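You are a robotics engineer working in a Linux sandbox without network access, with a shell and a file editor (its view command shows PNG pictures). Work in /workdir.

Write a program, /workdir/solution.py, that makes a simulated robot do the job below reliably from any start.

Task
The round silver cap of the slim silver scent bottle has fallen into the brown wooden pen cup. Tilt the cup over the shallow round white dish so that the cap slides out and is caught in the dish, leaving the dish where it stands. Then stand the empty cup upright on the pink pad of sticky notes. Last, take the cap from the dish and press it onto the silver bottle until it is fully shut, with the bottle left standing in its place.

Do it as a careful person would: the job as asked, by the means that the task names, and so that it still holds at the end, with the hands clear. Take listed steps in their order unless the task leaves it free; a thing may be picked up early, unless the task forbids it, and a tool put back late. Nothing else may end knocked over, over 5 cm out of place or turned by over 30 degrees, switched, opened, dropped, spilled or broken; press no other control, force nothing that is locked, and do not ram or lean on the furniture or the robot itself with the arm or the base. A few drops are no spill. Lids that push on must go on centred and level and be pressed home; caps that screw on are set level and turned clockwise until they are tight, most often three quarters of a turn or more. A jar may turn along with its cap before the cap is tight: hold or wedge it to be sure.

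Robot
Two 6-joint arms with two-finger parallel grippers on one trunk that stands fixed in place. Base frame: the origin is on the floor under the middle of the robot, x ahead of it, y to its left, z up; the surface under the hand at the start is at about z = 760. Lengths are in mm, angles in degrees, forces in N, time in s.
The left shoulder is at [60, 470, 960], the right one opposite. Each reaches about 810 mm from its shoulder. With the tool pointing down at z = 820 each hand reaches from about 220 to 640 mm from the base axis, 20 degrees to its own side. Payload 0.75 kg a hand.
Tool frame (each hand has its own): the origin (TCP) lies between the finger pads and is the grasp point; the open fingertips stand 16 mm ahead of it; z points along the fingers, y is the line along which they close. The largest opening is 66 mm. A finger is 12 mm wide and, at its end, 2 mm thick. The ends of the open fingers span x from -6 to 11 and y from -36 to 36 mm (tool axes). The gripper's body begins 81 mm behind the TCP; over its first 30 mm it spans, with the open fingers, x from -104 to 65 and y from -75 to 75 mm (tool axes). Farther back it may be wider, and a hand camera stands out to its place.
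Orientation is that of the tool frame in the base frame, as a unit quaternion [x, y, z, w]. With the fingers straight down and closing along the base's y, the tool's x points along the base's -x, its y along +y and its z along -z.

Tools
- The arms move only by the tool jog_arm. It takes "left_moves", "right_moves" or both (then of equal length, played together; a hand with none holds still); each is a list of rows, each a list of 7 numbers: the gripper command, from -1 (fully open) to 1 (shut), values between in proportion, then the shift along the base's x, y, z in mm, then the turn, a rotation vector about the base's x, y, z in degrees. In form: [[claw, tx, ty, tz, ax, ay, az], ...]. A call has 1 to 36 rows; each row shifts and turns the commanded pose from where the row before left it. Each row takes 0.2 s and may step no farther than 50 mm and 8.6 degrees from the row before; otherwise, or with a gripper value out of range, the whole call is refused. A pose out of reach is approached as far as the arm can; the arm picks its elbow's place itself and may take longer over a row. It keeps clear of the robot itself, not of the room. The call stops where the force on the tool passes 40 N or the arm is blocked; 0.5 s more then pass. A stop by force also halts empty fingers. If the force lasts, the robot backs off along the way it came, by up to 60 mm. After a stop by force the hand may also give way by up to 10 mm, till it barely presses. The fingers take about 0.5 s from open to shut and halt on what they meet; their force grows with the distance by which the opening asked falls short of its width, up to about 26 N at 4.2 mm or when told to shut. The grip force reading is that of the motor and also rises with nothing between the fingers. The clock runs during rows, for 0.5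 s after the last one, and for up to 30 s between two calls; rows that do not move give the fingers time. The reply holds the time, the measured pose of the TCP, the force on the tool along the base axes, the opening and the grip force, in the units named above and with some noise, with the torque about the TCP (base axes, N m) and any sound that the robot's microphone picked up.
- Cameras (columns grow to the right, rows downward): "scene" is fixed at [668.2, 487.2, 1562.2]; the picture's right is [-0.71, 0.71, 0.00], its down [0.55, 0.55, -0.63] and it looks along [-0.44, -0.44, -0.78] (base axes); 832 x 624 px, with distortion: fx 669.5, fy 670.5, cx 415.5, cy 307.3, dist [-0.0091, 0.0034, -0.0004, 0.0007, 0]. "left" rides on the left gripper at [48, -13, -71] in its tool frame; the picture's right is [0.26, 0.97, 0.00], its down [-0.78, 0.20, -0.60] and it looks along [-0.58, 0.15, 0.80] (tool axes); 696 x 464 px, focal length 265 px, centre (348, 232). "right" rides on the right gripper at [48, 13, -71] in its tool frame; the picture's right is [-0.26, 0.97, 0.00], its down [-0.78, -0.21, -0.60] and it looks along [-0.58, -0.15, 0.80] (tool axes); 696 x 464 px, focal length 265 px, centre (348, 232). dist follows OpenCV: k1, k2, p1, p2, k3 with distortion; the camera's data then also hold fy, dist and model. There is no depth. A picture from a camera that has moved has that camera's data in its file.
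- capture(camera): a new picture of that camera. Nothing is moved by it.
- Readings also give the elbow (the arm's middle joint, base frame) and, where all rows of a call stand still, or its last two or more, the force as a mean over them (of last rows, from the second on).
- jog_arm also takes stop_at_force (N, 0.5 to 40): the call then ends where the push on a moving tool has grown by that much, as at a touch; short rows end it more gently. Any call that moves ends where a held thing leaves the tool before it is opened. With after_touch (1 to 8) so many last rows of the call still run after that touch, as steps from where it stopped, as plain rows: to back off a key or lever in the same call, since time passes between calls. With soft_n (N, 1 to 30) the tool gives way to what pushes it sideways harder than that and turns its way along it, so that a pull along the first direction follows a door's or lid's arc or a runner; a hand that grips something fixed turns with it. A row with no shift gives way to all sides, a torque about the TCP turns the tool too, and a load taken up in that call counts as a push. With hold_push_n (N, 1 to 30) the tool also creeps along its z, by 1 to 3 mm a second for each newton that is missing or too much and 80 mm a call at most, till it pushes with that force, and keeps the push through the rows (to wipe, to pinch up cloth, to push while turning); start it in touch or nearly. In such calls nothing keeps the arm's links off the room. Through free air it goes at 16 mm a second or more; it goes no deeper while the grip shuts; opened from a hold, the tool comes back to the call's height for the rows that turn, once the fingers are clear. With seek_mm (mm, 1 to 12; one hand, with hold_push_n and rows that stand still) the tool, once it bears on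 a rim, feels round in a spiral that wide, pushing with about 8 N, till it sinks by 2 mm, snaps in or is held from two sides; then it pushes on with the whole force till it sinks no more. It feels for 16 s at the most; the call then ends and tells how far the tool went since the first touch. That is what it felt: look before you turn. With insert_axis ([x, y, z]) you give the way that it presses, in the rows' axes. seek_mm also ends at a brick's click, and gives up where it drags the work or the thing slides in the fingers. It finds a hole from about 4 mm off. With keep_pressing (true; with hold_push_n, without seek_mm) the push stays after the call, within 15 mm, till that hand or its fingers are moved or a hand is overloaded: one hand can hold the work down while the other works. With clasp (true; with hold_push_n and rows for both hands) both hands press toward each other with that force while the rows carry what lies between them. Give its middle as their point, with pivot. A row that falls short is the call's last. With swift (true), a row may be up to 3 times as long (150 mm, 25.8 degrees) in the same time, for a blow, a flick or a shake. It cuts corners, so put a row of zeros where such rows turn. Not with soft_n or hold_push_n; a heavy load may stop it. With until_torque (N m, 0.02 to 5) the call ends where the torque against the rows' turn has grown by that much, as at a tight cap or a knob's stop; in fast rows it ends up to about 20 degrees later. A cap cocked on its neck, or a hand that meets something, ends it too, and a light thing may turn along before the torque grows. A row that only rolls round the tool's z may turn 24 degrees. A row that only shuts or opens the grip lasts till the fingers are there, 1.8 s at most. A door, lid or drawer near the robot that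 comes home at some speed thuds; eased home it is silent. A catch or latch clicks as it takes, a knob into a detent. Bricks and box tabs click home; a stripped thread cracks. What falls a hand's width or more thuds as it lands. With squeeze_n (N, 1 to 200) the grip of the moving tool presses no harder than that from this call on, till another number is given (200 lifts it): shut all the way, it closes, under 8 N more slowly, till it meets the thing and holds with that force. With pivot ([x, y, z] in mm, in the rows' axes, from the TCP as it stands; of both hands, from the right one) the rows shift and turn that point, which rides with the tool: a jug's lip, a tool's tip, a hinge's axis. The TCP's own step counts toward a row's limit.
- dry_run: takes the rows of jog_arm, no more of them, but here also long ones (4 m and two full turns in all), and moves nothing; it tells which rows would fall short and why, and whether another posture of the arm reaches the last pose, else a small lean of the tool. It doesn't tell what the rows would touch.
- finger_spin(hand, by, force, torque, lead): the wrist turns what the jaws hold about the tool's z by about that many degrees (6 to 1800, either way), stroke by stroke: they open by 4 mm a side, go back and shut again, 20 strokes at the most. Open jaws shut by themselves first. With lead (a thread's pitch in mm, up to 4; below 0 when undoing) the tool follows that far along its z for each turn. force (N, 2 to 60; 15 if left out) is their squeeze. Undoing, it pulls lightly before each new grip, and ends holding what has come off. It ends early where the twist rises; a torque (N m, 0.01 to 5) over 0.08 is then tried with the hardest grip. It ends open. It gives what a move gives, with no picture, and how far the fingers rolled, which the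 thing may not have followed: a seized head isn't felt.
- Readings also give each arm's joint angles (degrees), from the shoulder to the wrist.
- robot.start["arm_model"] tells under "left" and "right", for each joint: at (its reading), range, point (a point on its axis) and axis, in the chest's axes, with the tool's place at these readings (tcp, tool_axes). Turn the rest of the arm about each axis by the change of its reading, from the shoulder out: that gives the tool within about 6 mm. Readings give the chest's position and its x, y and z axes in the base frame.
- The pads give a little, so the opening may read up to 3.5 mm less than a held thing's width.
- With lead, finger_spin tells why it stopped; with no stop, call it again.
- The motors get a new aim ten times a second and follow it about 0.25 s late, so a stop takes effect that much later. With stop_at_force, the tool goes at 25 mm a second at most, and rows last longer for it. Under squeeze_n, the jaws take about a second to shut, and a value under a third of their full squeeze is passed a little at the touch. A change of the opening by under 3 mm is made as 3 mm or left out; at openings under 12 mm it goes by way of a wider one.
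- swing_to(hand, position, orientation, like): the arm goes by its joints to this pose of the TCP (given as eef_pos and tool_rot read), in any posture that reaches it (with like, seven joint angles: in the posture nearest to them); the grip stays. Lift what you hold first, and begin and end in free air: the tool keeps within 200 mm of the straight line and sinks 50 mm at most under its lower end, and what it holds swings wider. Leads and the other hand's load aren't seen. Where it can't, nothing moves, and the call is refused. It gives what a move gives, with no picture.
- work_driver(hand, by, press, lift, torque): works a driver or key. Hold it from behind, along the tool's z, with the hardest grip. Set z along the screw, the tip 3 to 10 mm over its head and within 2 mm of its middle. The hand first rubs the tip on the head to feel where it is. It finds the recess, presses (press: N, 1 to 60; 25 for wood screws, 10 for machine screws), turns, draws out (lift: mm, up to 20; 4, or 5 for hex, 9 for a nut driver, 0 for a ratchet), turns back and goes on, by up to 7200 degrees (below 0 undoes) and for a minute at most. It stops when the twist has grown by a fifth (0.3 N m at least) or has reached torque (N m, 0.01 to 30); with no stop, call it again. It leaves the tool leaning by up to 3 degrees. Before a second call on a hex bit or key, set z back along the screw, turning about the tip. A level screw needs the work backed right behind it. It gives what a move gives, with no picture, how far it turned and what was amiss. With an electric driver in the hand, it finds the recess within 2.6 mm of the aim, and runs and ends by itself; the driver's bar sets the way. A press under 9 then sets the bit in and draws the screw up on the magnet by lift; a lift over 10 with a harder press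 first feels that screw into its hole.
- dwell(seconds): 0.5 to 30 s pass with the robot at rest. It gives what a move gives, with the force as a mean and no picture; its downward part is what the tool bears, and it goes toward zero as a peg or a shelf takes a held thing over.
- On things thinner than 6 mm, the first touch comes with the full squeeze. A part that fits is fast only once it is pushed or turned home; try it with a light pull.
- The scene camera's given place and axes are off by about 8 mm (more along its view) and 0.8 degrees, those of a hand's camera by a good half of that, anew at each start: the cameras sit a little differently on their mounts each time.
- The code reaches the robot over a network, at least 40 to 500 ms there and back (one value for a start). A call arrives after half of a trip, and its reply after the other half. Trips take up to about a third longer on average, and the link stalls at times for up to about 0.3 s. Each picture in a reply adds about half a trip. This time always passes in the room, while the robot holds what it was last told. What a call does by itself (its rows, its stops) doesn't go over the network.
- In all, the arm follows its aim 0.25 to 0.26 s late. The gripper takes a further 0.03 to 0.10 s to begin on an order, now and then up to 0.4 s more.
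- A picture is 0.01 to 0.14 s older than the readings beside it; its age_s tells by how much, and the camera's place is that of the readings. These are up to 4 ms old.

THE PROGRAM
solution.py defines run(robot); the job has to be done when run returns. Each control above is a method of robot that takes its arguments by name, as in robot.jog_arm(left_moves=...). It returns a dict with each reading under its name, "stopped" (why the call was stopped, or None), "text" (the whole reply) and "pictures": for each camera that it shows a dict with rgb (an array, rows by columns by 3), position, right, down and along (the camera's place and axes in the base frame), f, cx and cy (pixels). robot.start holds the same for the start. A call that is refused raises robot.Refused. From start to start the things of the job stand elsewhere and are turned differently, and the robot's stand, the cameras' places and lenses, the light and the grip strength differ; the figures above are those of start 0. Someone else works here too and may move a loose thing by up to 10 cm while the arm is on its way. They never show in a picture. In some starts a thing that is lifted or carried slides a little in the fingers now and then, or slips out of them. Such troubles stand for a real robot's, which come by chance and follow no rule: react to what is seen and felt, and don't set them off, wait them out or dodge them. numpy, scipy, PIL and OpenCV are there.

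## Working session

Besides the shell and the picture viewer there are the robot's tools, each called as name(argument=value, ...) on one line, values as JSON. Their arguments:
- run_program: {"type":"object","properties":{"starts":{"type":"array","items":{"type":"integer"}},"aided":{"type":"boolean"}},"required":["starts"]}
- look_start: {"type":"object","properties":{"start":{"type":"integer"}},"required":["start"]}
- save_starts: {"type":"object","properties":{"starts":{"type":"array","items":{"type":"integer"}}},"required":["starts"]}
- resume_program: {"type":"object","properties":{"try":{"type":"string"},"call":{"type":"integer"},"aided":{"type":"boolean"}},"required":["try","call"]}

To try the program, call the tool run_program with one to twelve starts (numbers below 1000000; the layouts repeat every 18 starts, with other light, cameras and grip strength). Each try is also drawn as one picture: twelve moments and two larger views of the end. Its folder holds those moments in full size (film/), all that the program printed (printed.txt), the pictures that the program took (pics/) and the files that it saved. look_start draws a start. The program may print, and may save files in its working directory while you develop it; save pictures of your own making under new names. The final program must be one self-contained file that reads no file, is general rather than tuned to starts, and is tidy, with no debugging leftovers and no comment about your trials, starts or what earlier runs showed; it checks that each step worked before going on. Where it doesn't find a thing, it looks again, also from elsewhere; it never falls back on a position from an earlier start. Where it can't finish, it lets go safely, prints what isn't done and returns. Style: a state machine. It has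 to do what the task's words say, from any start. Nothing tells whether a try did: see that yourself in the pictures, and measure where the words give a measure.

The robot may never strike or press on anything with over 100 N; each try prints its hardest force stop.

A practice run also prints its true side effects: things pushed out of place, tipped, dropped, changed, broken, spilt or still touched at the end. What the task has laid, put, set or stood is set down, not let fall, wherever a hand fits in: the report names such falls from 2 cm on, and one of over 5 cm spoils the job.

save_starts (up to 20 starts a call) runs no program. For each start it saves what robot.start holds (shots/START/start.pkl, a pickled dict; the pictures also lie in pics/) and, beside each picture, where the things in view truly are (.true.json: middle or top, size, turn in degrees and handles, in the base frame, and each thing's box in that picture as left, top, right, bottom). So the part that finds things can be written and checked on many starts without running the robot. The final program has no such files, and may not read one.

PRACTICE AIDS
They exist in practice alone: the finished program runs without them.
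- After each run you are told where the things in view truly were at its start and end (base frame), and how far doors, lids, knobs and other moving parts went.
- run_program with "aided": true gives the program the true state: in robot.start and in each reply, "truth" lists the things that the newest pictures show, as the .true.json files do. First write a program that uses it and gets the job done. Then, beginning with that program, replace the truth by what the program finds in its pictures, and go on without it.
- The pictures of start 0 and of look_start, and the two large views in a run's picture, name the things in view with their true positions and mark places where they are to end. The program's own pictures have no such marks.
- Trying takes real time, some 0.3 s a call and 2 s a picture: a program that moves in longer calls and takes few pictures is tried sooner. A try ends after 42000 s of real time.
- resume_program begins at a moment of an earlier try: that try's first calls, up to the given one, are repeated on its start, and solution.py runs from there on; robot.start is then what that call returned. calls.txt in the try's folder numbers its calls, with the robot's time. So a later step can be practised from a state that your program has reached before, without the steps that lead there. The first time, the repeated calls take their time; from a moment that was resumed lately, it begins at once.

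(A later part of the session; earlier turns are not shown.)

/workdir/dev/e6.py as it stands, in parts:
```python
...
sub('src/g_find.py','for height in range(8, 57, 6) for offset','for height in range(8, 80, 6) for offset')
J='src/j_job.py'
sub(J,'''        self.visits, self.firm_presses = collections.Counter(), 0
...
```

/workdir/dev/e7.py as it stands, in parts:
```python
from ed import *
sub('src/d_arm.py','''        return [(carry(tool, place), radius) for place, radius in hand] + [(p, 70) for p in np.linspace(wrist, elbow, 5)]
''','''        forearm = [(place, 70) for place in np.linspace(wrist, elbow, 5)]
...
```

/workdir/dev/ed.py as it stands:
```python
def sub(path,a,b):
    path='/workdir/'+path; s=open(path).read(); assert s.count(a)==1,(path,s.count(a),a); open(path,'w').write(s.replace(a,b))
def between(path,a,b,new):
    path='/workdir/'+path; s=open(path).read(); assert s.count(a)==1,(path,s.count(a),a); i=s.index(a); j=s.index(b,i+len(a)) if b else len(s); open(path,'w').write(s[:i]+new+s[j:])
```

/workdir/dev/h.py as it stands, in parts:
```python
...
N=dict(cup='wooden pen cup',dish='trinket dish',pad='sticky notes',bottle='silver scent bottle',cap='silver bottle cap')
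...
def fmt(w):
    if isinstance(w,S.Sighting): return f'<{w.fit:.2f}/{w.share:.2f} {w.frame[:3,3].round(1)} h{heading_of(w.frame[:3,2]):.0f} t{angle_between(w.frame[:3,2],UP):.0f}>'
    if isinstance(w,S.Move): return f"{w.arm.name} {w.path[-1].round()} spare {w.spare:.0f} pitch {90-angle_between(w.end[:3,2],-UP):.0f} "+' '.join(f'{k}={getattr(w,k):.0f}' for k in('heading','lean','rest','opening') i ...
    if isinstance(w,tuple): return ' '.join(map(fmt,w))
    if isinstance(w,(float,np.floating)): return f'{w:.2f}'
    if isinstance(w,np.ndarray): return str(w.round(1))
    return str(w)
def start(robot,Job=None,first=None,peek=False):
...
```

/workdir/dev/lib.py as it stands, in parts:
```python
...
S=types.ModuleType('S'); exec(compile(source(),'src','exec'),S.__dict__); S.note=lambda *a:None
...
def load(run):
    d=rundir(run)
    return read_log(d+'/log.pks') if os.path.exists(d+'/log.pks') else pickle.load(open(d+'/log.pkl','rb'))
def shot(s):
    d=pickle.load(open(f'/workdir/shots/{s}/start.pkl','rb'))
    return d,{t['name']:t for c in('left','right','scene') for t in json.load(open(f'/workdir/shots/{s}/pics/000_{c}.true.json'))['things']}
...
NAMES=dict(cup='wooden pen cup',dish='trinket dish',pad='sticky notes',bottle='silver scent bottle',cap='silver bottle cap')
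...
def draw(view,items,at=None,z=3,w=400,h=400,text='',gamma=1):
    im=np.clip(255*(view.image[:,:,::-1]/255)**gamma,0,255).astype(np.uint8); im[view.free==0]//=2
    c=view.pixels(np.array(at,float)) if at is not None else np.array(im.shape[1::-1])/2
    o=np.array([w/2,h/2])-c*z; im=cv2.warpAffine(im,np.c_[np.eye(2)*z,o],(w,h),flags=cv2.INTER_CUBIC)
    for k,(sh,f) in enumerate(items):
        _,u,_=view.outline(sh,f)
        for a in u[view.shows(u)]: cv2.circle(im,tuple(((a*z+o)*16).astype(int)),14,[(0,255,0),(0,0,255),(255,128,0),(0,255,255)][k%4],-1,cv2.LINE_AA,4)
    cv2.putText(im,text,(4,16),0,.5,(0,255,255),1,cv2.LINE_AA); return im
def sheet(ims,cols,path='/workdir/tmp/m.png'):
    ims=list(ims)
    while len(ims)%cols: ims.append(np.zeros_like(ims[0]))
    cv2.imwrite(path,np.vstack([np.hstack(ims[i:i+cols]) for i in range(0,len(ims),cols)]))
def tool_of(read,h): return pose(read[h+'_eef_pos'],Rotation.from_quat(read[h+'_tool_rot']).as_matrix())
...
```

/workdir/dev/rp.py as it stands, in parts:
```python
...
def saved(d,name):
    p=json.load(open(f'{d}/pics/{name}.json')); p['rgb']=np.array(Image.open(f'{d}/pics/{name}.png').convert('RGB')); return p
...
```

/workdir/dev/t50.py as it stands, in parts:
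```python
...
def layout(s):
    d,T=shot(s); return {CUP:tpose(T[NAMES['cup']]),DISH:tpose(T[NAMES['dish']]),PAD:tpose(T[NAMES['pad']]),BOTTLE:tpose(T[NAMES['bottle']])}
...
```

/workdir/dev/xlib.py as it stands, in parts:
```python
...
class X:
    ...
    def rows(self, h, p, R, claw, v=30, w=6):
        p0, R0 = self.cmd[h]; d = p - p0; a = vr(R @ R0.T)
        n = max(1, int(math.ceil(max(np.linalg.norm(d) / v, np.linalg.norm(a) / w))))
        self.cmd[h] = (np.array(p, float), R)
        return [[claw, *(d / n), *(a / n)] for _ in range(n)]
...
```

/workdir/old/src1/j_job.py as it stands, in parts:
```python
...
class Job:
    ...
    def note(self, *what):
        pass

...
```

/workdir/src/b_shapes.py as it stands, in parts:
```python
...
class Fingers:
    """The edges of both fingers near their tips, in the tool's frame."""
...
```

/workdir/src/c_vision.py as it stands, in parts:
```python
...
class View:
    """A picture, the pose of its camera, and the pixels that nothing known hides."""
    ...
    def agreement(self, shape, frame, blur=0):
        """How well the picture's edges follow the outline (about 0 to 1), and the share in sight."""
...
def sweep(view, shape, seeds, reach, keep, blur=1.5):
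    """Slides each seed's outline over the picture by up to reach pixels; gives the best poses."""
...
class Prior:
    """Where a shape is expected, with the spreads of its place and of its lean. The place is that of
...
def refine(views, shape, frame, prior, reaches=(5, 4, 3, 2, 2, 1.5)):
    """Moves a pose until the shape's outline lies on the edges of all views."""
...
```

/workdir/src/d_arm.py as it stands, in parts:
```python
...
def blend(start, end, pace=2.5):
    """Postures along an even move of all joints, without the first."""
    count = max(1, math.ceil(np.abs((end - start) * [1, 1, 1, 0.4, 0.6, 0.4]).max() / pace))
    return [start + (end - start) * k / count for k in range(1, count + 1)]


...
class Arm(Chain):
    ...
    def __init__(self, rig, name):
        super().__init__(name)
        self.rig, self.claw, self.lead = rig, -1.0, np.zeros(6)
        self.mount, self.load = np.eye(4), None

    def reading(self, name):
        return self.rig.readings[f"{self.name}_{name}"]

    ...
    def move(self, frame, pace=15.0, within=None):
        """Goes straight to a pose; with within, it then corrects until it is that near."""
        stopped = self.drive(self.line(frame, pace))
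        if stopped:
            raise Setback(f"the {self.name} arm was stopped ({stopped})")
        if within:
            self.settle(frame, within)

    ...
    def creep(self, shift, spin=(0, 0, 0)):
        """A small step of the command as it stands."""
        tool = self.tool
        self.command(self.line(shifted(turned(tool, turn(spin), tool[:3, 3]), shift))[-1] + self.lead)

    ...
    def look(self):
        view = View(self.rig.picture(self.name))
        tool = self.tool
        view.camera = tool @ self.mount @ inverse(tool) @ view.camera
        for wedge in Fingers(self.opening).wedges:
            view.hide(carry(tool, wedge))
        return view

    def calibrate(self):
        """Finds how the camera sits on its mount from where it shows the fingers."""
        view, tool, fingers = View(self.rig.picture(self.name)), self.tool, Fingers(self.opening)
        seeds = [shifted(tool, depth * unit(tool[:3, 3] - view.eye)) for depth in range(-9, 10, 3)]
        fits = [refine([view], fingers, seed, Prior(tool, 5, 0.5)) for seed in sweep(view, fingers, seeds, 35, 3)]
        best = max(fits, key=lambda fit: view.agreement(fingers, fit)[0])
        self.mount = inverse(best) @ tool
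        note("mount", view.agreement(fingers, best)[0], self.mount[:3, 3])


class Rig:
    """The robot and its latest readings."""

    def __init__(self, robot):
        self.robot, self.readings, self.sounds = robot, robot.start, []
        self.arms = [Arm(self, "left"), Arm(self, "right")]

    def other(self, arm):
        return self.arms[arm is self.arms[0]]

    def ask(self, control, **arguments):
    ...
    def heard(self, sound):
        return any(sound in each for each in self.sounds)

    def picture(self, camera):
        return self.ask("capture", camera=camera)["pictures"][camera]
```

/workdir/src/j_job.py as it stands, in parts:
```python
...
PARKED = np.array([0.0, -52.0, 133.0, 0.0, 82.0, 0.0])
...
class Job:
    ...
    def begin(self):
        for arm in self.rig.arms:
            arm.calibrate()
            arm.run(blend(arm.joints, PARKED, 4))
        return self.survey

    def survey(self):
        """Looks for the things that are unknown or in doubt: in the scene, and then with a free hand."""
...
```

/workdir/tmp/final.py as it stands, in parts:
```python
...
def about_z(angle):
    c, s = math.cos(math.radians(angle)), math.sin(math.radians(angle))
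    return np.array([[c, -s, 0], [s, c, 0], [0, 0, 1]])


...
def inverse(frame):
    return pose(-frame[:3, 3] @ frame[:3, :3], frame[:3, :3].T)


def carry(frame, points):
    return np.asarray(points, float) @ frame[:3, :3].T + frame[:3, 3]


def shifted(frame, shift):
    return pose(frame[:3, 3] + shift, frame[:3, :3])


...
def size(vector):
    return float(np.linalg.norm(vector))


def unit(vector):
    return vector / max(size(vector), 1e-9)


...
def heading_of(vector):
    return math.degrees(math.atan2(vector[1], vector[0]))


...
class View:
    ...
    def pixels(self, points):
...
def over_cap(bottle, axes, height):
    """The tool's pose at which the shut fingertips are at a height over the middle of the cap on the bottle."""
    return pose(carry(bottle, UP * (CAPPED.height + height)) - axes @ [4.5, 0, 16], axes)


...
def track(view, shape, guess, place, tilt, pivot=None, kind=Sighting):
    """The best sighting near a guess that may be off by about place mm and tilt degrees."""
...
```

```bash
cd /workdir; cut -c1-140 runs/058_start403/dbg.txt
```

```text
-- first 0 306.5
mount left [-0.28  2.19 -1.16] [-0.04  0.22 -0.11] (1.35249900919585, 1.0)
mount right [-12.03   1.86   4.98] [-0.26 -0.34  0.47] (0.9656132449874115, 1.0)
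plan right [46. 34. 74.  0. 52.  0.] spare 46 pitch 70  [46.1  32.86 65.5   0.12 63.7   0.04]
-- press_cap 3 306.5
4 capped <0.83/0.89 [440.4 -41.8 769.7] h-56 t5> | [  0.   0. 108.] t0 b0
6 capped <0.82/0.85 [440.9 -41.4 769.8] h-66 t5> | [  0.   0. 108.] t0 b0
8 capped <0.91/0.92 [440.8 -43.3 769.1] h-60 t4> | [  0.   0. 108.] t0 b0
11 push [0.8 0.4 3.7] [-10.6, -12.5, 0.4] | [  0.   0. 108.] t0 b0
13 push [1.6 1.5 4.5] [1.9, 1.3, 5.2] | [  0.   0. 108.] t0 b0
14 push [1.4 1.2 2.2] [5.1, 4.5, 5.7] | [  0.   0. 108.] t0 b0
16 push [ 1.   0.6 -0.2] [5.5, 4.0, 5.0] | [  0.   0. 108.] t0 b0
17 push [-0.  -0.2 -3.9] [5.4, 5.4, 5.6] | [  0.   0. 108.] t0 b0
19 push [-1.   0.4 -5.1] [5.9, 5.2, 5.1] | [  0.   0. 108.] t0 b0
20 push [-0.4  1.  -4.7] [2.5, 3.4, 5.6] | [  0.   0. 108.] t0 b0
22 push [-0.1  1.4 -5.7] [4.2, 4.3, 7.8] | [  0.   0. 108.] t0 b0
23 push [ 0.4  2.1 -6. ] [9.3, 11.4, 11.7] | [  0.   1. 108.] t1 b0
25 push [ 0.2  1.6 -8.1] [11.0, 13.4, 11.9] | [  0.   0. 107.] t11 b3
26 push [ 0.2  1.8 -8.1] [9.0, 12.7, 13.0] | [  0.   1. 107.] t11 b3
28 push [-0.1  1.5 -8.2] [10.8, 12.2, 14.2] | [  0.   0. 107.] t11 b3
29 push [-0.3  1.5 -8.2] [9.1, 13.7, 14.9] | [  0.   0. 107.] t11 b3
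31 push [-0.4  1.8 -8.2] [8.4, 13.4, 16.0] | [  0.   1. 107.] t11 b3
32 push [-0.8  1.1 -7.9] [8.6, 12.6, 17.2] | [ -1.   0. 107.] t11 b3
34 push [-0.8  1.1 -7.9] [8.0, 13.6, 18.0] | [ -1.   0. 107.] t11 b3
35 push [ 0.7  1.  -8. ] [7.0, 11.9, 19.6] | [  0.   0. 107.] t11 b3
37 push [ 0.6  0.9 -8. ] [7.6, 11.6, 19.4] | [  0.   0. 107.] t11 b3
38 push [ 0.4  0.7 -8. ] [7.5, 11.7, 19.7] | [  0.   0. 107.] t11 b3
40 push [ 0.7  1.  -8. ] [6.2, 12.5, 21.7] | [ -1.   0. 107.] t11 b3
41 push [ 0.6  0.9 -8. ] [7.4, 12.4, 23.6] | [ -1.   0. 107.] t11 b3
43 push [ 0.2  0.5 -8.1] [7.1, 13.0, 23.2] | [  0.   0. 107.] t11 b3
44 push [ 0.3  0.7 -8.1] [7.1, 12.6, 25.5] | [ -1.   0. 107.] t11 b3
46 push [ 0.7  1.1 -8.1] [5.7, 10.9, 25.9] | [  0.   1. 107.] t11 b3
47 push [ 0.5  1.1 -8.2] [7.7, 14.1, 27.2] | [ -1.   1. 107.] t11 b3
49 push [ 0.2  0.8 -8.2] [7.8, 13.5, 28.8] | [ -1.   1. 107.] t12 b3
50 push [ 0.5  1.2 -8.2] [5.9, 12.5, 29.4] | [ -1.   1. 107.] t12 b3
52 push [ 0.8  1.8 -8.2] [7.9, 13.6, 32.2] | [  0.   2. 107.] t12 b3
53 push [ 0.6  1.5 -8.3] [7.7, 14.5, 32.9] | [  0.   2. 107.] t12 b3
55 push [ 0.8  1.7 -8.3] [8.8, 15.0, 33.8] | [  0.   1. 107.] t12 b3
56 lift [ 0.3  1.  -8.2] [6.8, 14.0, 29.2] | [ -1.   1. 107.] t12 b3
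58 lift [-1.3 -0.4 -8.6] [5.9, 13.0, 25.4] | [ -1.   0. 107.] t12 b2
59 lift [-3.3 -2.3 -9.1] [-4.1, 1.4, 21.1] | [ -3.  -1. 107.] t13 b2
61 lift [-2.2 -5.5 -8.4] [-8.2, -2.6, 19.1] | [ -2.  -2. 107.] t12 b2
62 lift [-1.7 -5.4 -8.4] [-12.9, -11.0, 12.9] | [ -2.  -2. 107.] t12 b2
64 lift [-0.4 -4.3 -8.2] [-12.8, -10.6, 11.6] | [ -2.  -2. 107.] t12 b2
65 lift [ 0.6 -3.5 -8.1] [-12.0, -11.7, 10.9] | [ -1.  -1. 107.] t11 b2
67 lift [-0.3 -3.5 -8.2] [-12.4, -12.8, 6.6] | [ -1.  -2. 108.] t11 b2
68 lift [ 0.2 -2.6 -8.2] [-11.7, -12.4, 5.2] | [ -1.  -2. 107.] t11 b3
70 lift [-0.6 -2.2 -6.6] [-12.6, -12.8, 3.6] | [ -1.  -1. 108.] t7 b0
71 lift [-0.4 -2.1 -6.3] [-13.2, -13.8, -1.1] | [ -1.  -1. 108.] t7 b0
73 lift [-0.2 -2.3 -6.1] [-13.9, -16.4, -2.3] | [ -1.  -1. 108.] t6 b0
74 lift [ 0.2 -1.7 -3.9] [-13.8, -15.1, -3.4] | [  0.   0. 108.] t0 b0
76 lift [ 0.2 -0.5 -0.4] [-13.7, -15.5, -4.0] | [  0.   0. 108.] t0 b0
77 lift [-0.6 -0.3  1.8] [-12.1, -14.6, -3.1] | [  0.   0. 108.] t0 b0
79 lift [-0.2  0.1  5.2] [-12.4, -13.4, -4.6] | [  0.   0. 108.] t0 b0
-- press_cap 80 364.5
81 capped <0.87/0.95 [442.4 -41.9 769.9] h-58 t4> | [  0.   0. 108.] t0 b0
83 capped <0.87/0.89 [442.6 -43.  769.3] h-57 t4> | [  0.   0. 108.] t0 b0
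87 capped <0.92/0.90 [442.7 -43.4 769.3] h-54 t4> | [  0.   0. 108.] t0 b0
89 push [ 0.9 -0.6  6.1] [13.6, 13.4, 1.7] | [  0.   0. 108.] t0 b0
91 push [ 1.  -0.6  5.4] [14.1, 15.2, 1.4] | [  0.   0. 108.] t0 b0
92 push [ 0.9 -0.5  4.4] [15.2, 14.7, 1.7] | [  0.   0. 108.] t0 b0
94 push [ 0.1 -0.4  2.1] [14.1, 14.3, 2.2] | [  0.   0. 108.] t0 b0
95 push [ 0.1 -0.2  1.1] [13.7, 13.4, 1.6] | [  0.   0. 108.] t0 b0
97 push [ 0.1 -0.2  0.6] [13.3, 13.3, 2.5] | [  0.   0. 108.] t0 b0
98 push [ 0.1 -0.1 -0.7] [13.1, 11.8, 3.4] | [  0.   0. 108.] t0 b0
100 push [-0.4  0.3 -2. ] [10.6, 11.4, 3.3] | [  0.   0. 108.] t0 b0
101 push [-0.5  0.5 -3.2] [11.0, 11.0, 3.8] | [  0.   0. 108.] t0 b0
103 push [-0.4  0.4 -4. ] [9.7, 10.3, 3.1] | [  0.   0. 108.] t0 b0
104 push [-0.5  0.4 -5.8] [12.0, 12.6, 5.1] | [  0.   0. 108.] t0 b0
106 push [-0.2  0.8 -5.7] [9.8, 11.0, 4.9] | [  0.   1. 108.] t0 b0
107 push [-0.1  1.2 -5.9] [11.9, 15.0, 7.1] | [  1.   1. 108.] t1 b0
109 push [-0.1  1.2 -6. ] [12.5, 13.0, 8.4] | [  1.   1. 108.] t1 b0
110 push [ 0.1  1.4 -6. ] [12.6, 13.5, 9.1] | [  1.   0. 108.] t1 b1
112 push [-0.3  1.1 -6.2] [10.3, 14.0, 10.2] | [  1.   1. 108.] t1 b1
113 push [-0.3  0.9 -7.5] [9.8, 13.3, 8.4] | [  0.   1. 107.] t9 b3
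115 push [-0.3  1.  -7.9] [11.2, 14.4, 10.7] | [  0.   1. 107.] t11 b3
116 push [ 0.   1.4 -7.9] [11.1, 13.4, 11.8] | [  0.   0. 107.] t11 b4
118 push [ 0.   1.2 -8. ] [10.2, 13.4, 13.9] | [  0.   0. 107.] t11 b3
119 push [-0.7  0.2 -8.1] [10.2, 12.2, 13.8] | [  0.   1. 107.] t11 b3
121 push [ 0.2  0.6 -8. ] [9.0, 13.2, 14.4] | [  0.   1. 107.] t11 b4
122 push [ 0.4  0.8 -7.9] [9.0, 12.3, 15.2] | [  0.   0. 107.] t11 b4
124 push [ 1.2  0.7 -7.7] [9.2, 12.3, 16.3] | [  1.   0. 107.] t11 b4
125 push [ 0.7  0.2 -7.8] [8.1, 12.0, 16.5] | [  1.   1. 107.] t11 b4
127 push [ 0.4 -0.1 -8. ] [7.7, 11.0, 18.4] | [  0.   1. 107.] t11 b4
128 push [ 0.5  0.1 -7.9] [9.2, 10.2, 17.7] | [  1.   1. 107.] t11 b4
130 push [ 0.9  0.7 -7.8] [7.2, 10.1, 20.4] | [  1.   1. 107.] t11 b4
131 push [ 0.5  0.2 -8. ] [7.5, 9.9, 20.5] | [  0.   1. 107.] t11 b4
133 push [ 0.8  0.6 -7.9] [6.8, 8.9, 20.6] | [  1.   1. 107.] t11 b4
134 push [ 0.9  1.3 -7.9] [7.8, 10.0, 23.0] | [  0.   1. 107.] t11 b4
136 push [ 0.5  0.8 -8. ] [8.0, 10.4, 23.7] | [  1.   1. 107.] t11 b4
137 push [ 0.4  0.8 -8.1] [9.0, 11.1, 25.4] | [  1.   1. 107.] t11 b4
139 push [ 0.2  1.  -8.1] [8.1, 11.0, 27.5] | [  0.   1. 107.] t12 b3
140 push [ 0.3  1.4 -8.1] [5.7, 9.1, 26.6] | [  0.   2. 107.] t12 b3
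142 push [ 0.1  1.6 -8.2] [8.9, 12.7, 29.2] | [  0.   2. 107.] t12 b3
143 push [ 0.   1.7 -8.2] [9.2, 13.6, 30.2] | [  0.   2. 107.] t12 b3
145 push [-0.3  1.5 -8.3] [8.1, 14.2, 31.6] | [  0.   2. 107.] t12 b3
146 push [-0.1  1.7 -8.3] [6.8, 11.9, 31.8] | [ -1.   2. 107.] t12 b3
148 push [-0.1  1.8 -8.4] [8.9, 14.8, 33.9] | [ -1.   2. 107.] t12 b3
149 lift [ 0.1  1.6 -8.3] [6.2, 11.4, 29.6] | [ -1.   2. 107.] t12 b3
151 lift [-1.1 -0.2 -8.6] [5.6, 11.9, 27.3] | [ -1.   1. 107.] t12 b2
152 lift [-2.  -1.9 -8.8] [-0.5, 3.4, 22.9] | [ -2.   0. 107.] t13 b2
154 lift [-3.8 -3.6 -9.1] [-10.6, -6.0, 17.3] | [ -2.  -1. 107.] t13 b1
155 lift [-3.  -4.1 -8.7] [-13.9, -10.0, 13.7] | [ -2.  -1. 107.] t13 b2
157 lift [-1.8 -2.8 -8.4] [-13.6, -10.4, 11.8] | [ -1.   0. 108.] t12 b2
158 lift [-0.6 -2.3 -8.4] [-11.2, -10.4, 10.2] | [ -1.  -1. 107.] t12 b2
160 lift [-0.9 -2.7 -8.4] [-13.4, -10.9, 7.3] | [ -2.  -1. 107.] t12 b2
161 lift [-0.4 -2.4 -8.3] [-12.9, -12.2, 5.3] | [ -1.  -1. 107.] t12 b2
163 lift [-0.6 -3.  -7.4] [-13.8, -13.2, 2.5] | [ -1.  -2. 108.] t8 b1
164 lift [ 0.1 -2.3 -6.1] [-13.3, -13.6, 1.9] | [  0.  -1. 108.] t4 b0
166 lift [ 0.1 -2.5 -5.9] [-13.6, -15.0, -0.3] | [  0.  -1. 108.] t4 b0
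167 lift [ 0.5 -2.4 -4.3] [-14.5, -15.6, -2.3] | [  1.   0. 108.] t0 b0
169 lift [ 0.8 -2.3 -1.8] [-12.9, -15.3, -3.5] | [  1.   0. 108.] t0 b0
170 lift [ 0.3 -0.8  1.3] [-13.2, -14.2, -2.8] | [  1.   0. 108.] t0 b0
172 lift [ 0.5 -0.5  4.2] [-13.0, -13.6, -4.0] | [  1.   0. 108.] t0 b0
-- finish 173 429.3
175 find cup <1.05/1.00 [363.7 485.1 760. ] h-175 t1> <0.51/1.00 [420.4 494.5 759.7] h112 t1> | 
175 find dish <0.86/1.00 [387.1 135.2 757.6] h-70 t1> <0.62/1.00 [407.9 142.  759.3] h-37 t0> | 
175 find bottle <0.73/1.00 [471.6 -56.6 756.7] h80 t1> <0.27/1.00 [608.6 -85.2 760.9] h171 t0> | 
175 moved ['cup', 'dish', 'bottle'] | cup [358.0, 497.0, 822.0] t0 dish [375.0, 143.0, 772.0] t0 pad [361.0, 501.0, 765.0] t0 bottle [457.0,
Done: tilting the cap out of the cup into the dish
Done: standing the cup on the pad
Done: pressing the cap home on the bottle
```

```bash
cd /workdir/dev; sed -n 110,160p ../src/b_shapes.py; cat ../src/c_vision.py; cat > m1.py <<'E'
from lib import *
from rp import saved
st,_=shot(0)
REL={h:inverse(tool_of(st,h))@View(st['pictures'][h]).camera for h in('left','right')}
def calib_view(d,h):
    name=sorted(os.path.basename(f)[:-4] for f in glob.glob(f'{d}/pics/*_{h}.png'))[1]
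    v=View(saved(d,name)); return v,v.camera@inverse(REL[h])
def old(v,tool,F):
    seeds=[shifted(tool,k*unit(tool[:3,3]-v.eye)) for k in range(-9,10,3)]
    return sorted([refine([v],F,s,Prior(tool,5,.5)) for s in sweep(v,F,seeds,35,3)],key=lambda f:-v.agreement(F,f)[0])
if __name__=='__main__':
    ims=[]
    for h in('left','right'):
        v,tool=calib_view('/workdir/runs/055_start403',h); F=Fingers(66.1); fits=old(v,tool,F)
        for f in fits: print(h,v.agreement(F,f),(inverse(f)@tool)[:3,3])
        ims.append(draw(v,[(F,fits[0]),(F,tool)],z=1.4,w=980,h=650,gamma=.7))
    sheet(ims,2)
E
python3 m1.py
```

```text
    def distance(self, points):
        radii = np.hypot(points[..., 0], points[..., 1])
        above = points[..., 2] - self.surface(radii)
        side = radii - self.radius - 1
        return np.where(side > 0, np.hypot(side, np.maximum(above, 0)), above * np.interp(radii, [25, 35], [1, 0.8]))

    def outline(self, eye):
        points, tangents = ring_points(*self.floor, self.count(np.pi * self.floor[0]))
        crossing = points + (eye - points) * (self.height - self.floor[1]) / (eye[2] - self.floor[1])
        seen = (np.hypot(crossing[:, 0], crossing[:, 1]) < self.radius - 4) & (eye[2] > self.height)
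        return joined([ring_points(self.radius, self.height, self.count(2 * np.pi * self.radius)),
                       (points[seen], tangents[seen])])


class Fingers:
    """The edges of both fingers near their tips, in the tool's frame."""
    middle = np.array([3.0, 0.0, 16.0])

    def __init__(self, opening):
        half = opening / 2 - 0.1
        tip_front, tip_back = np.array([7.7, half, 16]), np.array([-2.0, half, 16])
        back, outer_tip = np.array([-16.6, half + 4, -25]), np.array([7.7, half + 2.3, 16])
        outer = np.array([14.1, half + 15.3, -15])
        edges = [(tip_front, tip_back, 0.1, 0.9, 8), (tip_back, back, 0.03, 1, 20), (outer_tip, outer, 0.04, 1, 20)]
        points, tangents = joined([line_points(a + (b - a) * s, a + (b - a) * e, n) for a, b, s, e, n in edges])
        wedge = np.array([tip_front, tip_back, outer_tip, tip_back + (back - tip_back) * 2.2,
                          outer_tip + (outer - outer_tip) * 2.2, [20, half + 3, -52]])
        mirror = np.array([1, -1, 1])
        self.edges = joined([(points, tangents), (points * mirror, tangents * mirror)])
        self.wedges = (wedge, wedge * mirror)

    def outline(self, eye):
        return self.edges


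CUP = Prism([(27.8, 0), (38.4, 92.6), (29.3, 105)], 3.5, sides=6, rim=28.2)
PAD = Prism([(53.7, 0), (53.7, 10)], 4.0, sides=4, rim=53.7)
DISH = Bowl([(31, 0), (54, 23)], 4.0, floor=(30, 4))
BOTTLE = Lathe([(14.6, 0), (12.6, 8), (12.7, 23), (13.4, 39), (15.6, 60), (17.6, 75.4), (15.75, 92.7), (6.7, 102.8),
                (6.3, 115.5), (4.0, 115.6), (4.0, 121.5)], 1.5, creases=[0, 5, 6, 7, 8, 10], sparse_below=76)
CAP = Lathe([(9.3, 0), (12.9, 5.9), (9.5, 13.7), (13.2, 21.9), (12.95, 31.3), (3.6, 39.2)], 1.5, creases=range(6))
NECK, SEAT = 116.8, 106.5
CAPPED = Lathe([*BOTTLE.profile[:8], (6.6, SEAT - 0.1), *(CAP.profile + [0, SEAT])], 1.5,
               creases=[0, 5, 6, 7, 9, 10, 11, 12, 13, 14], sparse_below=76)


# ---------------------------------------------------------------- fitting shapes to pictures

class View:
    """A picture, the pose of its camera, and the pixels that nothing known hides."""

    def __init__(self, picture, camera=None):
        if camera is None:
            axes = np.c_[picture["right"], picture["down"], picture["along"]]
            camera = pose(picture["position"], Rotation.from_matrix(axes).as_matrix())
        self.camera = camera
        self.focal = np.array([picture["f"], picture.get("fy", picture["f"])])
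        self.centre = np.array([picture["cx"], picture["cy"]]) - 0.5
        self.distortion = picture.get("dist")
        self.fixed = self.distortion is not None
        self.image = cv2.GaussianBlur(np.asarray(picture["rgb"], np.float32), (0, 0), 0.8)
        self.inside = np.pad(np.ones(np.subtract(self.image.shape[:2], 6), np.uint8), 3)
        self.free = self.inside.copy()
        dx, dy = (cv2.Sobel(self.image, cv2.CV_32F, *order) / 8 for order in ((1, 0), (0, 1)))
        self.tensor = np.dstack([(dx * dx - dy * dy).sum(2), 2 * (dx * dy).sum(2), (dx * dx + dy * dy).sum(2)])
        self.grain = 3 * float(np.percentile(self.tensor[..., 2], 35)) + 2.0
        self.fields = {}

    def white(self):
        """The colour of the table, which fills most of the strip in front of the robot."""
        strip = block((280, 520), (-250, 450), (TABLE, TABLE))
        pixels = self.pixels(strip[self.depths(strip) > 40])
        columns, rows = pixels[self.shows(pixels)].round().astype(int).T
        return np.median(self.image[rows, columns] if len(rows) > 20 else self.image.reshape(-1, 3), 0) + 2

    def glitter(self):
        """Near 1 where the picture has fine detail, as on polished metal, and near 0 where it is smooth."""
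        detail = np.log(self.image + 12)
        detail -= cv2.GaussianBlur(detail, (0, 0), 2.5)
        energy = sum(cv2.Sobel(detail, cv2.CV_32F, *order) ** 2 for order in ((1, 0), (0, 1))).sum(2)
        return cv2.GaussianBlur(energy / (energy + 20 * np.percentile(energy[self.free > 0], 25)), (0, 0), 1.0)

    def wood(self):
        """Every fourth pixel's share of all that is brown; below 0 where it is plainly not brown."""
        red, rest = self.image[::4, ::4, 0], self.image[::4, ::4, 1:].max(2)
        brown = np.clip((red - 1.35 * rest) / (0.1 * (red + rest) + 3), -1, 1)
        return brown / (np.maximum(brown, 0).sum() + 1)

    @property
    def eye(self):
        return self.camera[:3, 3]

    def depths(self, points):
        return (points - self.eye) @ self.camera[:3, 2]

    def pixels(self, points):
        local = (np.asarray(points, float) - self.eye) @ self.camera[:3, :3]
        flat = local[..., :2] / np.maximum(local[..., 2:], 2.0)
        if self.distortion is not None:
            k1, k2, p1, p2, k3 = self.distortion
            x, y = np.clip(flat[..., 0], -2, 2), np.clip(flat[..., 1], -2, 2)
            r2 = x * x + y * y
            gain = 1 + r2 * (k1 + r2 * (k2 + r2 * k3))
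            flat = np.stack([x * gain + 2 * p1 * x * y + p2 * (r2 + 2 * x * x),
                             y * gain + p1 * (r2 + 2 * y * y) + 2 * p2 * x * y], -1)
        return self.centre + self.focal * flat

    def ray(self, pixel):
        return unit(self.camera[:3, :3] @ np.r_[(pixel - self.centre) / self.focal, 1])

    def at_height(self, pixel, height):
        ray = self.ray(pixel)
        return self.eye + ray * (height - self.eye[2]) / min(ray[2], -1e-3)

    def region(self, points, stride=1):
        """The pixels within the convex hull of the points."""
        mask = np.zeros(self.free[::stride, ::stride].shape, np.uint8)
        corners = (np.clip(self.pixels(points), -8000, 8000) / stride).round().astype(np.int32)
        return cv2.fillConvexPoly(mask, cv2.convexHull(corners), 1)

    def hide(self, points, margin=3):
        self.free[cv2.dilate(self.region(points), np.ones((2 * margin + 1,) * 2, np.uint8)) > 0] = 0
        self.fields = {}

    def with_nothing_hidden(self):
        view = copy.copy(self)
        view.free, view.fields = self.inside, {}
        return view

    def shows(self, pixels):
        rows, columns = self.free.shape
        column, row = pixels[:, 0].round().clip(0, columns - 1), pixels[:, 1].round().clip(0, rows - 1)
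        return self.free[row.astype(int), column.astype(int)] > 0

    def glitter_at(self, grid, unseen):
        """The glitter at a grid of places; those out of sight get the value unseen."""
        glitter = np.where(self.free, self.glitter, unseen).astype(np.float32)
        return cv2.remap(glitter, self.pixels(grid).astype(np.float32), None, cv2.INTER_LINEAR, borderValue=unseen)

    def field(self, blur):
        """Edge directions as doubled angles, near unit length on clear edges of any contrast."""
        if blur not in self.fields:
            energy = cv2.GaussianBlur(self.tensor[..., 2], (0, 0), 2.0)
            field = self.tensor[..., :2] / (0.5 * (self.tensor[..., 2] + energy) + self.grain)[..., None]
            field *= self.free[..., None]
            self.fields[blur] = cv2.GaussianBlur(field, (0, 0), blur) if blur else field
        return self.fields[blur]

    def outline(self, shape, frame):
        """The shape's edge points, their pixels, and their normals in the picture."""
        points, tangents = shape.outline(carry(inverse(frame), self.eye))
        points, tangents = carry(frame, points), tangents @ frame[:3, :3].T
        ahead = self.depths(points) > 15
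        points, tangents = points[ahead], tangents[ahead]
        pixels = self.pixels(points)
        along = self.pixels(points + 0.2 * tangents) - pixels
        along /= np.linalg.norm(along, axis=1)[:, None] + 1e-9
        return points, pixels, np.c_[along[:, 1], -along[:, 0]]

    def nearest_edges(self, pixels, normals, reach):
        """How far along each normal the most likely edge lies, and a weight for it."""
        offsets = np.arange(-reach - 1, reach + 1.01, 0.5)
        lines = pixels[:, None] + normals[:, None] * offsets[None, :, None]
        sideways = np.c_[-normals[:, 1], normals[:, 0]][:, None]
        profile = sum(cv2.remap(self.image, (lines + k * sideways).astype(np.float32), None, cv2.INTER_CUBIC,
                                borderMode=cv2.BORDER_REPLICATE) for k in (-1.3, 0, 1.3)) / 3
        slope = np.linalg.norm(profile[:, 2:] - profile[:, :-2], axis=2)
        before, here, after = slope[:, :-2], slope[:, 1:-1], slope[:, 2:]
        offsets = offsets[2:-2]
        merit = np.sqrt(here) * ((here > before) & (here >= after)) * np.exp(-1.1 * (offsets / reach) ** 2)
        best = np.arange(len(pixels)), merit.argmax(1)
        a, b, c = before[best], here[best], after[best]
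        found = merit[best] > 0
        distance = offsets[best[1]] + found * 0.25 * (a - c) / np.minimum(a - 2 * b + c, -1e-6)
        return distance, found * b * b / (b * b + 4 * self.grain)

    def agreement(self, shape, frame, blur=0):
        """How well the picture's edges follow the outline (about 0 to 1), and the share in sight."""
        _, pixels, normals = self.outline(shape, frame)
        seen = self.shows(pixels)
        if seen.sum() < 12:
            return 0.0, 0.0
        sampled = cv2.remap(self.field(blur), pixels[seen][None].astype(np.float32), None, cv2.INTER_LINEAR)[0]
        return float((sampled * doubled(normals[seen])).sum(1).mean()), float(seen.mean())


def doubled(normals):
    return np.c_[normals[:, 0] ** 2 - normals[:, 1] ** 2, 2 * normals[:, 0] * normals[:, 1]]


def sweep(view, shape, seeds, reach, keep, blur=1.5):
    """Slides each seed's outline over the picture by up to reach pixels; gives the best poses."""
    field = np.pad(view.field(blur), ((2 * reach,) * 2, (2 * reach,) * 2, (0, 0)))
    width = 2 * reach + 1
    peaks = []
    for seed in seeds:
        _, pixels, normals = view.outline(shape, seed)
        corners = pixels.round().astype(int) + reach
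        inside = ((corners >= 0) & (corners + width <= field.shape[1::-1])).all(1)
        if inside.sum() < 12:
            continue
        stride = 1 + inside.sum() // 130
        corners, weights = corners[inside][::stride], doubled(normals[inside][::stride]).astype(np.float32)
        total = np.zeros((width, width), np.float32)
        for (x, y), weight in zip(corners, weights):
            total += cv2.transform(field[y:y + width, x:x + width], weight[None])
        total *= stride / len(pixels)
        middle = carry(seed, shape.middle)
        for _ in range(2):
            _, score, _, spot = cv2.minMaxLoc(total)
            ray = view.ray(view.pixels(middle) + np.array(spot) - reach)
            peaks.append((score, shifted(seed, view.eye + ray * size(middle - view.eye) - middle)))
            cv2.circle(total, spot, 6, -1.0, -1)
    return [frame for _, frame in sorted(peaks, key=lambda peak: -peak[0])[:keep]]


class Prior:
    """Where a shape is expected, with the spreads of its place and of its lean. The place is that of
    the pivot, a point in the shape's frame, or else that of its middle."""

    def __init__(self, frame, place, tilt, pivot=None):
        self.frame, self.pivot = frame, pivot
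        self.weights = np.diag(1 / np.r_[np.broadcast_to(place, 3), np.broadcast_to(tilt, 3)])

    def centre(self, shape, frame):
        return carry(frame, shape.middle if self.pivot is None else self.pivot)

    def misfit(self, shape, frame):
        """The weighted departure of a pose; a turn about the shape's own axis does not count."""
        lean = turn_vector(align(self.frame[:3, 2], frame[:3, 2]))
        return self.weights @ np.r_[self.centre(shape, frame) - self.centre(shape, self.frame), lean]


def refine(views, shape, frame, prior, reaches=(5, 4, 3, 2, 2, 1.5)):
    """Moves a pose until the shape's outline lies on the edges of all views."""
    for reach in reaches:
        middle = prior.centre(shape, frame)
        rows, gaps, weights = [np.zeros((0, 6))], [[]], [[]]
        for view in views:
            points, pixels, normals = view.outline(shape, frame)
            seen = view.shows(pixels)
            if seen.sum() < 8:
                continue
            points, pixels, normals = points[seen], pixels[seen], normals[seen]
            gap, weight = view.nearest_edges(pixels, normals, reach)
            slope = np.stack([((view.pixels(points + step) - pixels) * normals).sum(1) * 10
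                              for step in np.eye(3) / 10], 1)
            rows.append(np.c_[slope, np.radians(np.cross(points - middle, slope))])
            gaps.append(gap)
            weights.append(weight)
        rows, gaps, weights = np.vstack(rows), np.concatenate(gaps), np.concatenate(weights)
        spin = np.r_[0, 0, 0, frame[:3, 2]]
        springs = prior.weights @ (np.eye(6) - np.outer(spin, spin))
        pull = springs.T @ prior.misfit(shape, frame)
        stiffness = springs.T @ springs + np.outer(spin, spin) * (0.03 if isinstance(shape, Prism) else 100)
        step = np.zeros(6)
        for scale in (1.0, 0.5, 0.3, 0.25):
            trust = weights / (1 + ((gaps - rows @ step) / (scale * reach)) ** 2) / (0.5 * reach) ** 2
            step = np.linalg.solve(rows.T @ (rows * trust[:, None]) + stiffness, rows.T @ (trust * gaps) - pull)
        frame = shifted(turned(frame, turn(step[3:]), middle), step[:3])
    return frame


left (1.3500602320614445, 1.0) [-0.1   1.82 -1.29]
left (1.350057098684595, 1.0) [-0.1   1.82 -1.29]
left (1.3493984790124596, 1.0) [-0.1   1.82 -1.29]
right (0.9655967913191871, 1.0) [-11.58   1.86   5.05]
right (0.4909476791150955, 1.0) [ -4.5   -7.96 -14.69]
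right (0.4906185651083425, 1.0) [ -4.5   -7.97 -14.68]
```

View /workdir/tmp/m.png

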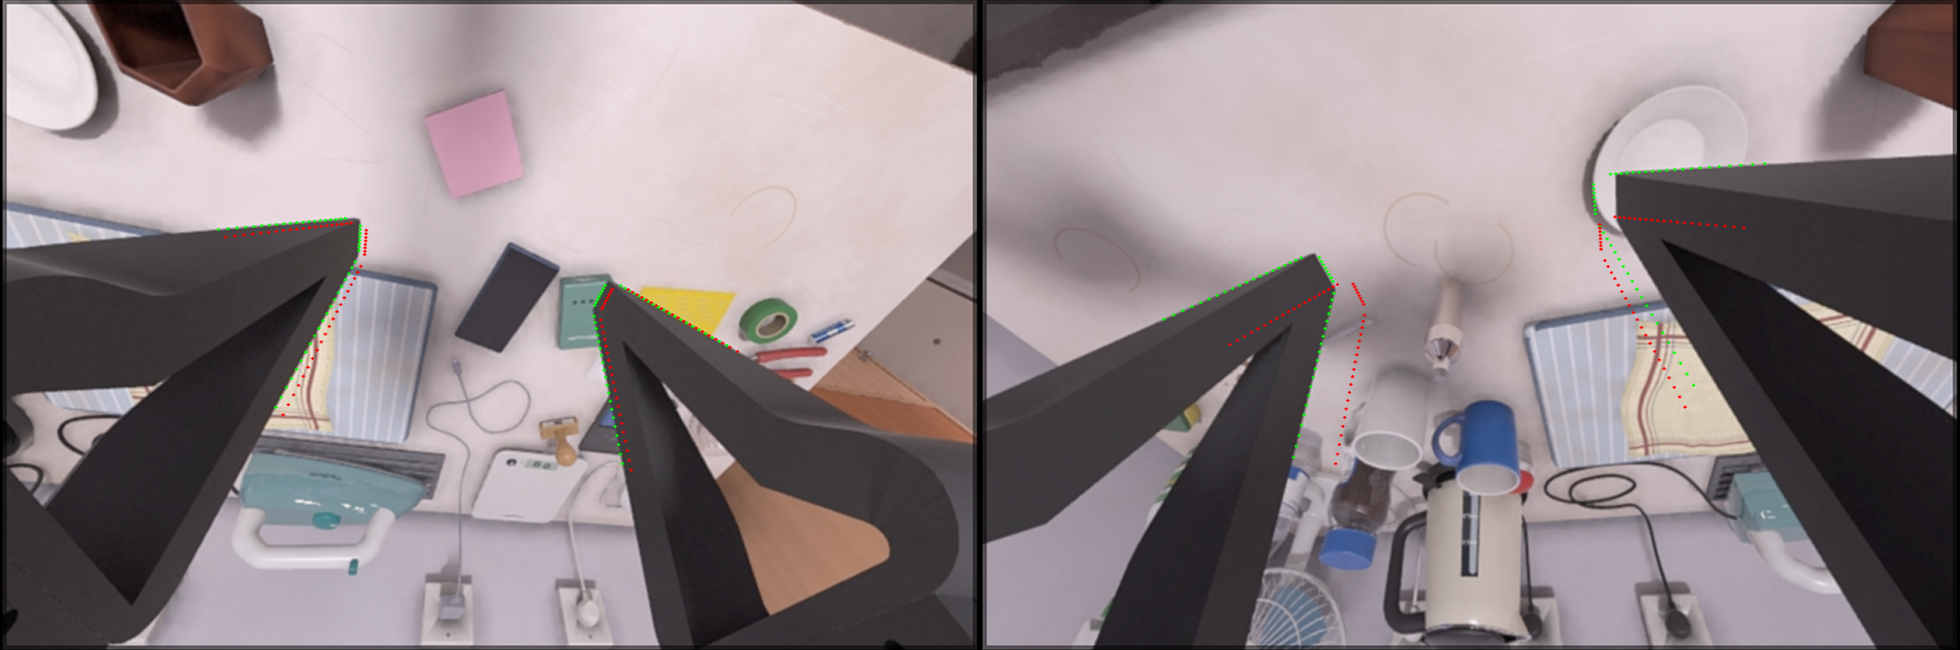

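```bash
cd /workdir/dev; cat > m2.py <<'E'
from m1 import *
def new(v,tool,F):
    seeds=[shifted(tool,k*unit(tool[:3,3]-v.eye)) for k in range(-24,25,2)]
    fits=[refine([v],F,s,Prior(tool,5,.5)) for s in sweep(v,F,seeds,70,6)]
    best=max(fits,key=lambda f:v.agreement(F,f)[0])
    return best
F=Fingers(66.1); rows=[]; seen=set()
jobs=[]
for d in sorted(glob.glob('/workdir/runs/*_start*')):
    s=int(d.split('start')[-1])
    if s in seen or not os.path.exists(d+'/pics/000_left.png') or not os.path.exists(d+'/pics/000_scene.png') or not os.path.exists(d+'/pics/000_right.png'): continue
    seen.add(s); jobs.append((s,d))
for d in glob.glob('/workdir/shots/*'):
    s=int(os.path.basename(d))
    if s not in seen: seen.add(s); jobs.append((s,d))
for s,d in sorted(jobs):
    for h in('left','right'):
        v=View(saved(d,'000_'+h)); tool=v.camera@inverse(REL[h])
        a=old(v,tool,F)[0]; t=time.time(); b=new(v,tool,F); t=time.time()-t
        m=(inverse(b)@tool)[:3,3]; depth=(b-tool)[:3,3]@unit(tool[:3,3]-v.eye); px=v.pixels(carry(b,F.middle))-v.pixels(carry(tool,F.middle))
        rows.append([v.agreement(F,a)[0],v.agreement(F,b)[0],depth,*px,size((a-b)[:3,3]),t])
        if rows[-1][5]>.3 or rows[-1][1]<1.15 or abs(depth)>9: print(s,h,np.array(rows[-1]),m)
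R=np.array(rows); print(len(R)); print(R.min(0),R.max(0),R.std(0),np.median(R,0),sep='\n')
E
python3 m2.py
```

```text
8 right [ 1.41  1.41 -9.19 -2.69  0.56  0.    0.16] [-4.23 -0.17  8.29]
14 left [ 1.04  1.04 -1.42  2.09  8.71  0.01  0.17] [ 1.65 -1.07  3.05]
302 left [ 1.04  1.04 -4.63 -7.52 -3.74  0.02  0.17] [-2.46  3.56  3.34]
401 right [  1.36   1.36 -10.27   0.78  -2.76   0.     0.15] [-5.31 -1.56  8.66]
403 right [  0.95   1.4  -16.24  -8.52 -21.17   7.31   0.15] [-13.19  -0.66  10.74]
405 left [  0.85   1.31 -15.65   4.23  -0.52   6.21   0.17] [-7.69  0.86 13.76]
406 right [  1.4    1.4   10.05 -11.91   6.99   0.     0.15] [ 5.66  6.42 -7.44]
100
[  0.85   1.04 -16.24 -23.74 -21.17   0.     0.15]
[ 1.42  1.42 10.05 16.69 22.43  7.31  0.19]
[0.1  0.08 5.05 7.08 7.64 0.95 0.01]
[ 1.33  1.33 -0.52 -2.5   1.21  0.    0.17]
```

```bash
cd /workdir/dev; python3 - <<'E'
from ed import *
between('src/d_arm.py','    def calibrate(self):','\n\nclass Rig:','''    def calibrate(self):
        """Finds how the camera sits on its mount from where it shows the fingers, and keeps the best result."""
        view, tool, fingers = View(self.rig.picture(self.name)), self.tool, Fingers(self.opening)
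        seeds = [shifted(tool, depth * unit(tool[:3, 3] - view.eye)) for depth in range(-30, 31, 2)]
        fits = [refine([view], fingers, seed, Prior(tool, 5, 0.5)) for seed in sweep(view, fingers, seeds, 70, 6)]
        for frame in fits:
            fit = view.agreement(fingers, frame)[0]
            if fit > self.mount_fit:
                self.mount, self.mount_fit = inverse(frame) @ tool, fit
        note("mount", self.mount_fit, self.mount[:3, 3])
''')
sub('src/d_arm.py','self.mount, self.load = np.eye(4), None','self.mount, self.mount_fit, self.load = np.eye(4), 0.0, None')
sub('src/j_job.py','''            arm.run(blend(arm.joints, PARKED, 4))
''','''            arm.run(blend(arm.joints, PARKED, 4))
            if arm.mount_fit < 1.15:
                arm.calibrate()
''')
sub('dev/rp.py','range(-9,10,3)','range(-30,31,2)')
sub('dev/rp.py','seeds,35,3','seeds,70,6')
E
cat >> rp.py <<'E'
class Probe(S.Job):
    """Presses to 11 N above nothing at a grid of offsets, and logs how far the cap cocks."""
    def press_cap(self):
        arm,bottle,axes=self.arm,self.layout[CAPPED],self.plan.end[:3,:3]; spy=self.rig.robot
        for off in OFFS:
            for height,doubt in((22,17),(12,4),(6,2))[(off!=OFFS[0]):]:
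                seen=track(arm.look(),CAPPED,bottle,doubt,2,pivot=UP*CAPPED.height); bottle=seen.frame
                aimed=shifted(bottle,about_z(heading_of(axes[:,2]))@[*off,0])
                arm.move(over_cap(aimed,axes,height),5,within=2)
            touch=over_cap(aimed,axes,0)[:3,3]; log=[]; H=about_z(-heading_of(axes[:,2]))
            for _ in range(50):
                arm.creep((touch-arm.tool[:3,3])*[.5,.5,0]-UP*2); f=arm.reading('force')
                if f[2]>7:
                    arm.look(); c,b=spy.truth[NAMES['cap']],spy.truth[NAMES['bottle']]
                    e=H@(arm.tool[:3,3]-touch); log.append(f"{f[2]:.0f}N({e[0]:.1f},{e[1]:.1f},{e[2]:.1f})t{c['tilt']}b{b['tilt']}")
                    if c['tilt']>8 or b['tilt']>5: break
                if f[2]>30 or self.rig.heard('snap') or arm.tool[2,3]<touch[2]-7: break
            print('OFF',off,h.fmt(seen),*log,'SNAP' if self.rig.heard('snap') else '')
            for _ in range(30):
                arm.creep((touch-arm.tool[:3,3])*[.5,.5,0]+UP*4)
                if arm.tool[2,3]>touch[2]+4: break
            arm.move(over_cap(bottle,axes,22),8)
            if self.rig.heard('snap'): break
        return None
def run(robot):
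    global OFFS
    OFFS=json.load(open('/workdir/tmp/offs.json'))
    h.start(robot,Probe if OFFS else None,first=first,peek=True)
E
echo '[[0,4],[0,-4],[4,0],[-4,0],[0,2.5],[0,-2.5],[2.5,0],[-2.5,0],[0,0]]' > ../tmp/offs.json
```

```text
(no output)
```

resume_program(try="055_start403", call=191, aided=true)

```text
start 403: the program ran to its end; ended at 372 s after 72 calls; force stops 0; side effects: none; picture: runs/059_start403/film.png
truly, at the start (base frame, mm): wooden pen cup middle [330.0, 295.0, 812.0], turned 45.0 degrees; trinket dish middle [375.0, 143.0, 772.0], turned -117.0 degrees; sticky notes middle [361.0, 501.0, 765.0], turned 121.0 degrees; silver scent bottle middle [456.0, -53.0, 819.0], turned 171.0 degrees; mobile phone middle [525.0, 575.0, 765.0], turned 76.0 degrees; power bank middle [515.0, 675.0, 771.0], turned 108.0 degrees; teaspoon middle [490.0, -220.0, 767.0], turned -78.0 degrees; mug middle [595.0, -180.0, 807.0], turned -80.0 degrees; grey lead plug middle [641.0, 538.0, 763.0], turned 113.0 degrees
truly, at the end (base frame, mm): wooden pen cup middle [358.0, 497.0, 822.0], turned -177.0 degrees; trinket dish middle [375.0, 143.0, 772.0], turned -117.0 degrees; sticky notes middle [361.0, 501.0, 765.0], turned 121.0 degrees; silver scent bottle middle [453.0, -50.0, 819.0], turned 176.0 degrees; sponge middle [540.0, -510.0, 776.0]; mobile phone middle [525.0, 575.0, 765.0], turned 76.0 degrees
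truly, parts that move: dial turns from 0 (shut) to 355 (open) degrees: 0 at the start, 0 to 0 on the way, 0 at the end; kettle switch turns from 0 (shut) to 14 (open) degrees: 0 at the start, 0 to 0 on the way, 0 at the end; kettle lid turns from 0 (shut) to 82 (open) degrees: -0 at the start, -0 to -0 on the way, -0 at the end
++Not done:
```

```bash
cd /workdir; cut -c1-420 runs/059_start403/dbg.txt
```

```text
-- first 0 306.5
mount left [-0.43  2.29 -1.31] [-0.03  0.22 -0.12] (1.3525231804778184, 1.0)
mount right [-13.52  -0.7   10.66] [ 0.35 -0.65  0.16] (1.3983968805353186, 1.0)
plan right [46. 34. 74.  0. 52.  0.] spare 46 pitch 70  [46.1  32.86 65.5   0.12 63.7   0.04]
-- press_cap 3 306.5
OFF [0, 4] <0.87/0.90 [448.  -43.5 764.3] h-73 t4> 9N(0.8,0.0,-1.2)t1b0 10N(1.3,-0.0,-1.3)t1b0 11N(1.2,0.1,-1.3)t1b0 13N(0.6,0.1,-1.5)t1b0 13N(0.4,0.0,-1.5)t1b0 13N(0.5,0.1,-1.7)t2b0 13N(0.7,0.0,-1.8)t2b0 14N(0.6,0.4,-2.6)t10b3 
   [call 60 jog_arm None ['heard: snap'] ]
OFF [0, -4] <0.92/0.86 [447.8 -43.2 764.7] h-66 t4> 8N(0.9,-0.2,-1.3)t0b0 14N(2.0,-0.4,-1.6)t1b1 14N(1.7,-0.5,-1.7)t1b1 15N(2.0,-0.5,-1.7)t1b1 16N(1.0,-0.6,-2.0)t0b0 18N(0.8,-0.6,-2.1)t0b0 18N(0.7,-0.7,-2.2)t1b0 18N(1.3,-1.1,-3.0)t1b1 SNAP
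Done: tilting the cap out of the cup into the dish
Done: standing the cup on the pad
Not done: pressing the cap home on the bottle
```

```bash
cd /workdir; echo '[[0,-8],[0,-6.5],[0,-5],[0,0]]' > tmp/offs.json
```

```text
(no output)
```

resume_program(try="055_start403", call=191, aided=true)

```text
start 403: the program ran to its end; ended at 344 s after 29 calls; force stops 0; side effects: none; picture: runs/060_start403/film.png
truly, at the start (base frame, mm): wooden pen cup middle [330.0, 295.0, 812.0], turned 45.0 degrees; trinket dish middle [375.0, 143.0, 772.0], turned -117.0 degrees; sticky notes middle [361.0, 501.0, 765.0], turned 121.0 degrees; silver scent bottle middle [456.0, -53.0, 819.0], turned 171.0 degrees; mobile phone middle [525.0, 575.0, 765.0], turned 76.0 degrees; power bank middle [515.0, 675.0, 771.0], turned 108.0 degrees; teaspoon middle [490.0, -220.0, 767.0], turned -78.0 degrees; mug middle [595.0, -180.0, 807.0], turned -80.0 degrees; grey lead plug middle [641.0, 538.0, 763.0], turned 113.0 degrees
truly, at the end (base frame, mm): wooden pen cup middle [358.0, 497.0, 822.0], turned -177.0 degrees; trinket dish middle [375.0, 143.0, 772.0], turned -117.0 degrees; sticky notes middle [361.0, 501.0, 765.0], turned 121.0 degrees; silver scent bottle middle [452.0, -50.0, 819.0], turned 176.0 degrees; sponge middle [540.0, -510.0, 776.0]; mobile phone middle [525.0, 575.0, 765.0], turned 76.0 degrees
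truly, parts that move: dial turns from 0 (shut) to 355 (open) degrees: 0 at the start, 0 to 0 on the way, 0 at the end; kettle switch turns from 0 (shut) to 14 (open) degrees: 0 at the start, 0 to 0 on the way, 0 at the end; kettle lid turns from 0 (shut) to 82 (open) degrees: -0 at the start, -0 to -0 on the way, -0 at the end
++Not done:
```

```bash
cd /workdir; echo '[[0,3],[0,2],[0,1],[0,0]]' > tmp/offs.json
```

```text
(no output)
```

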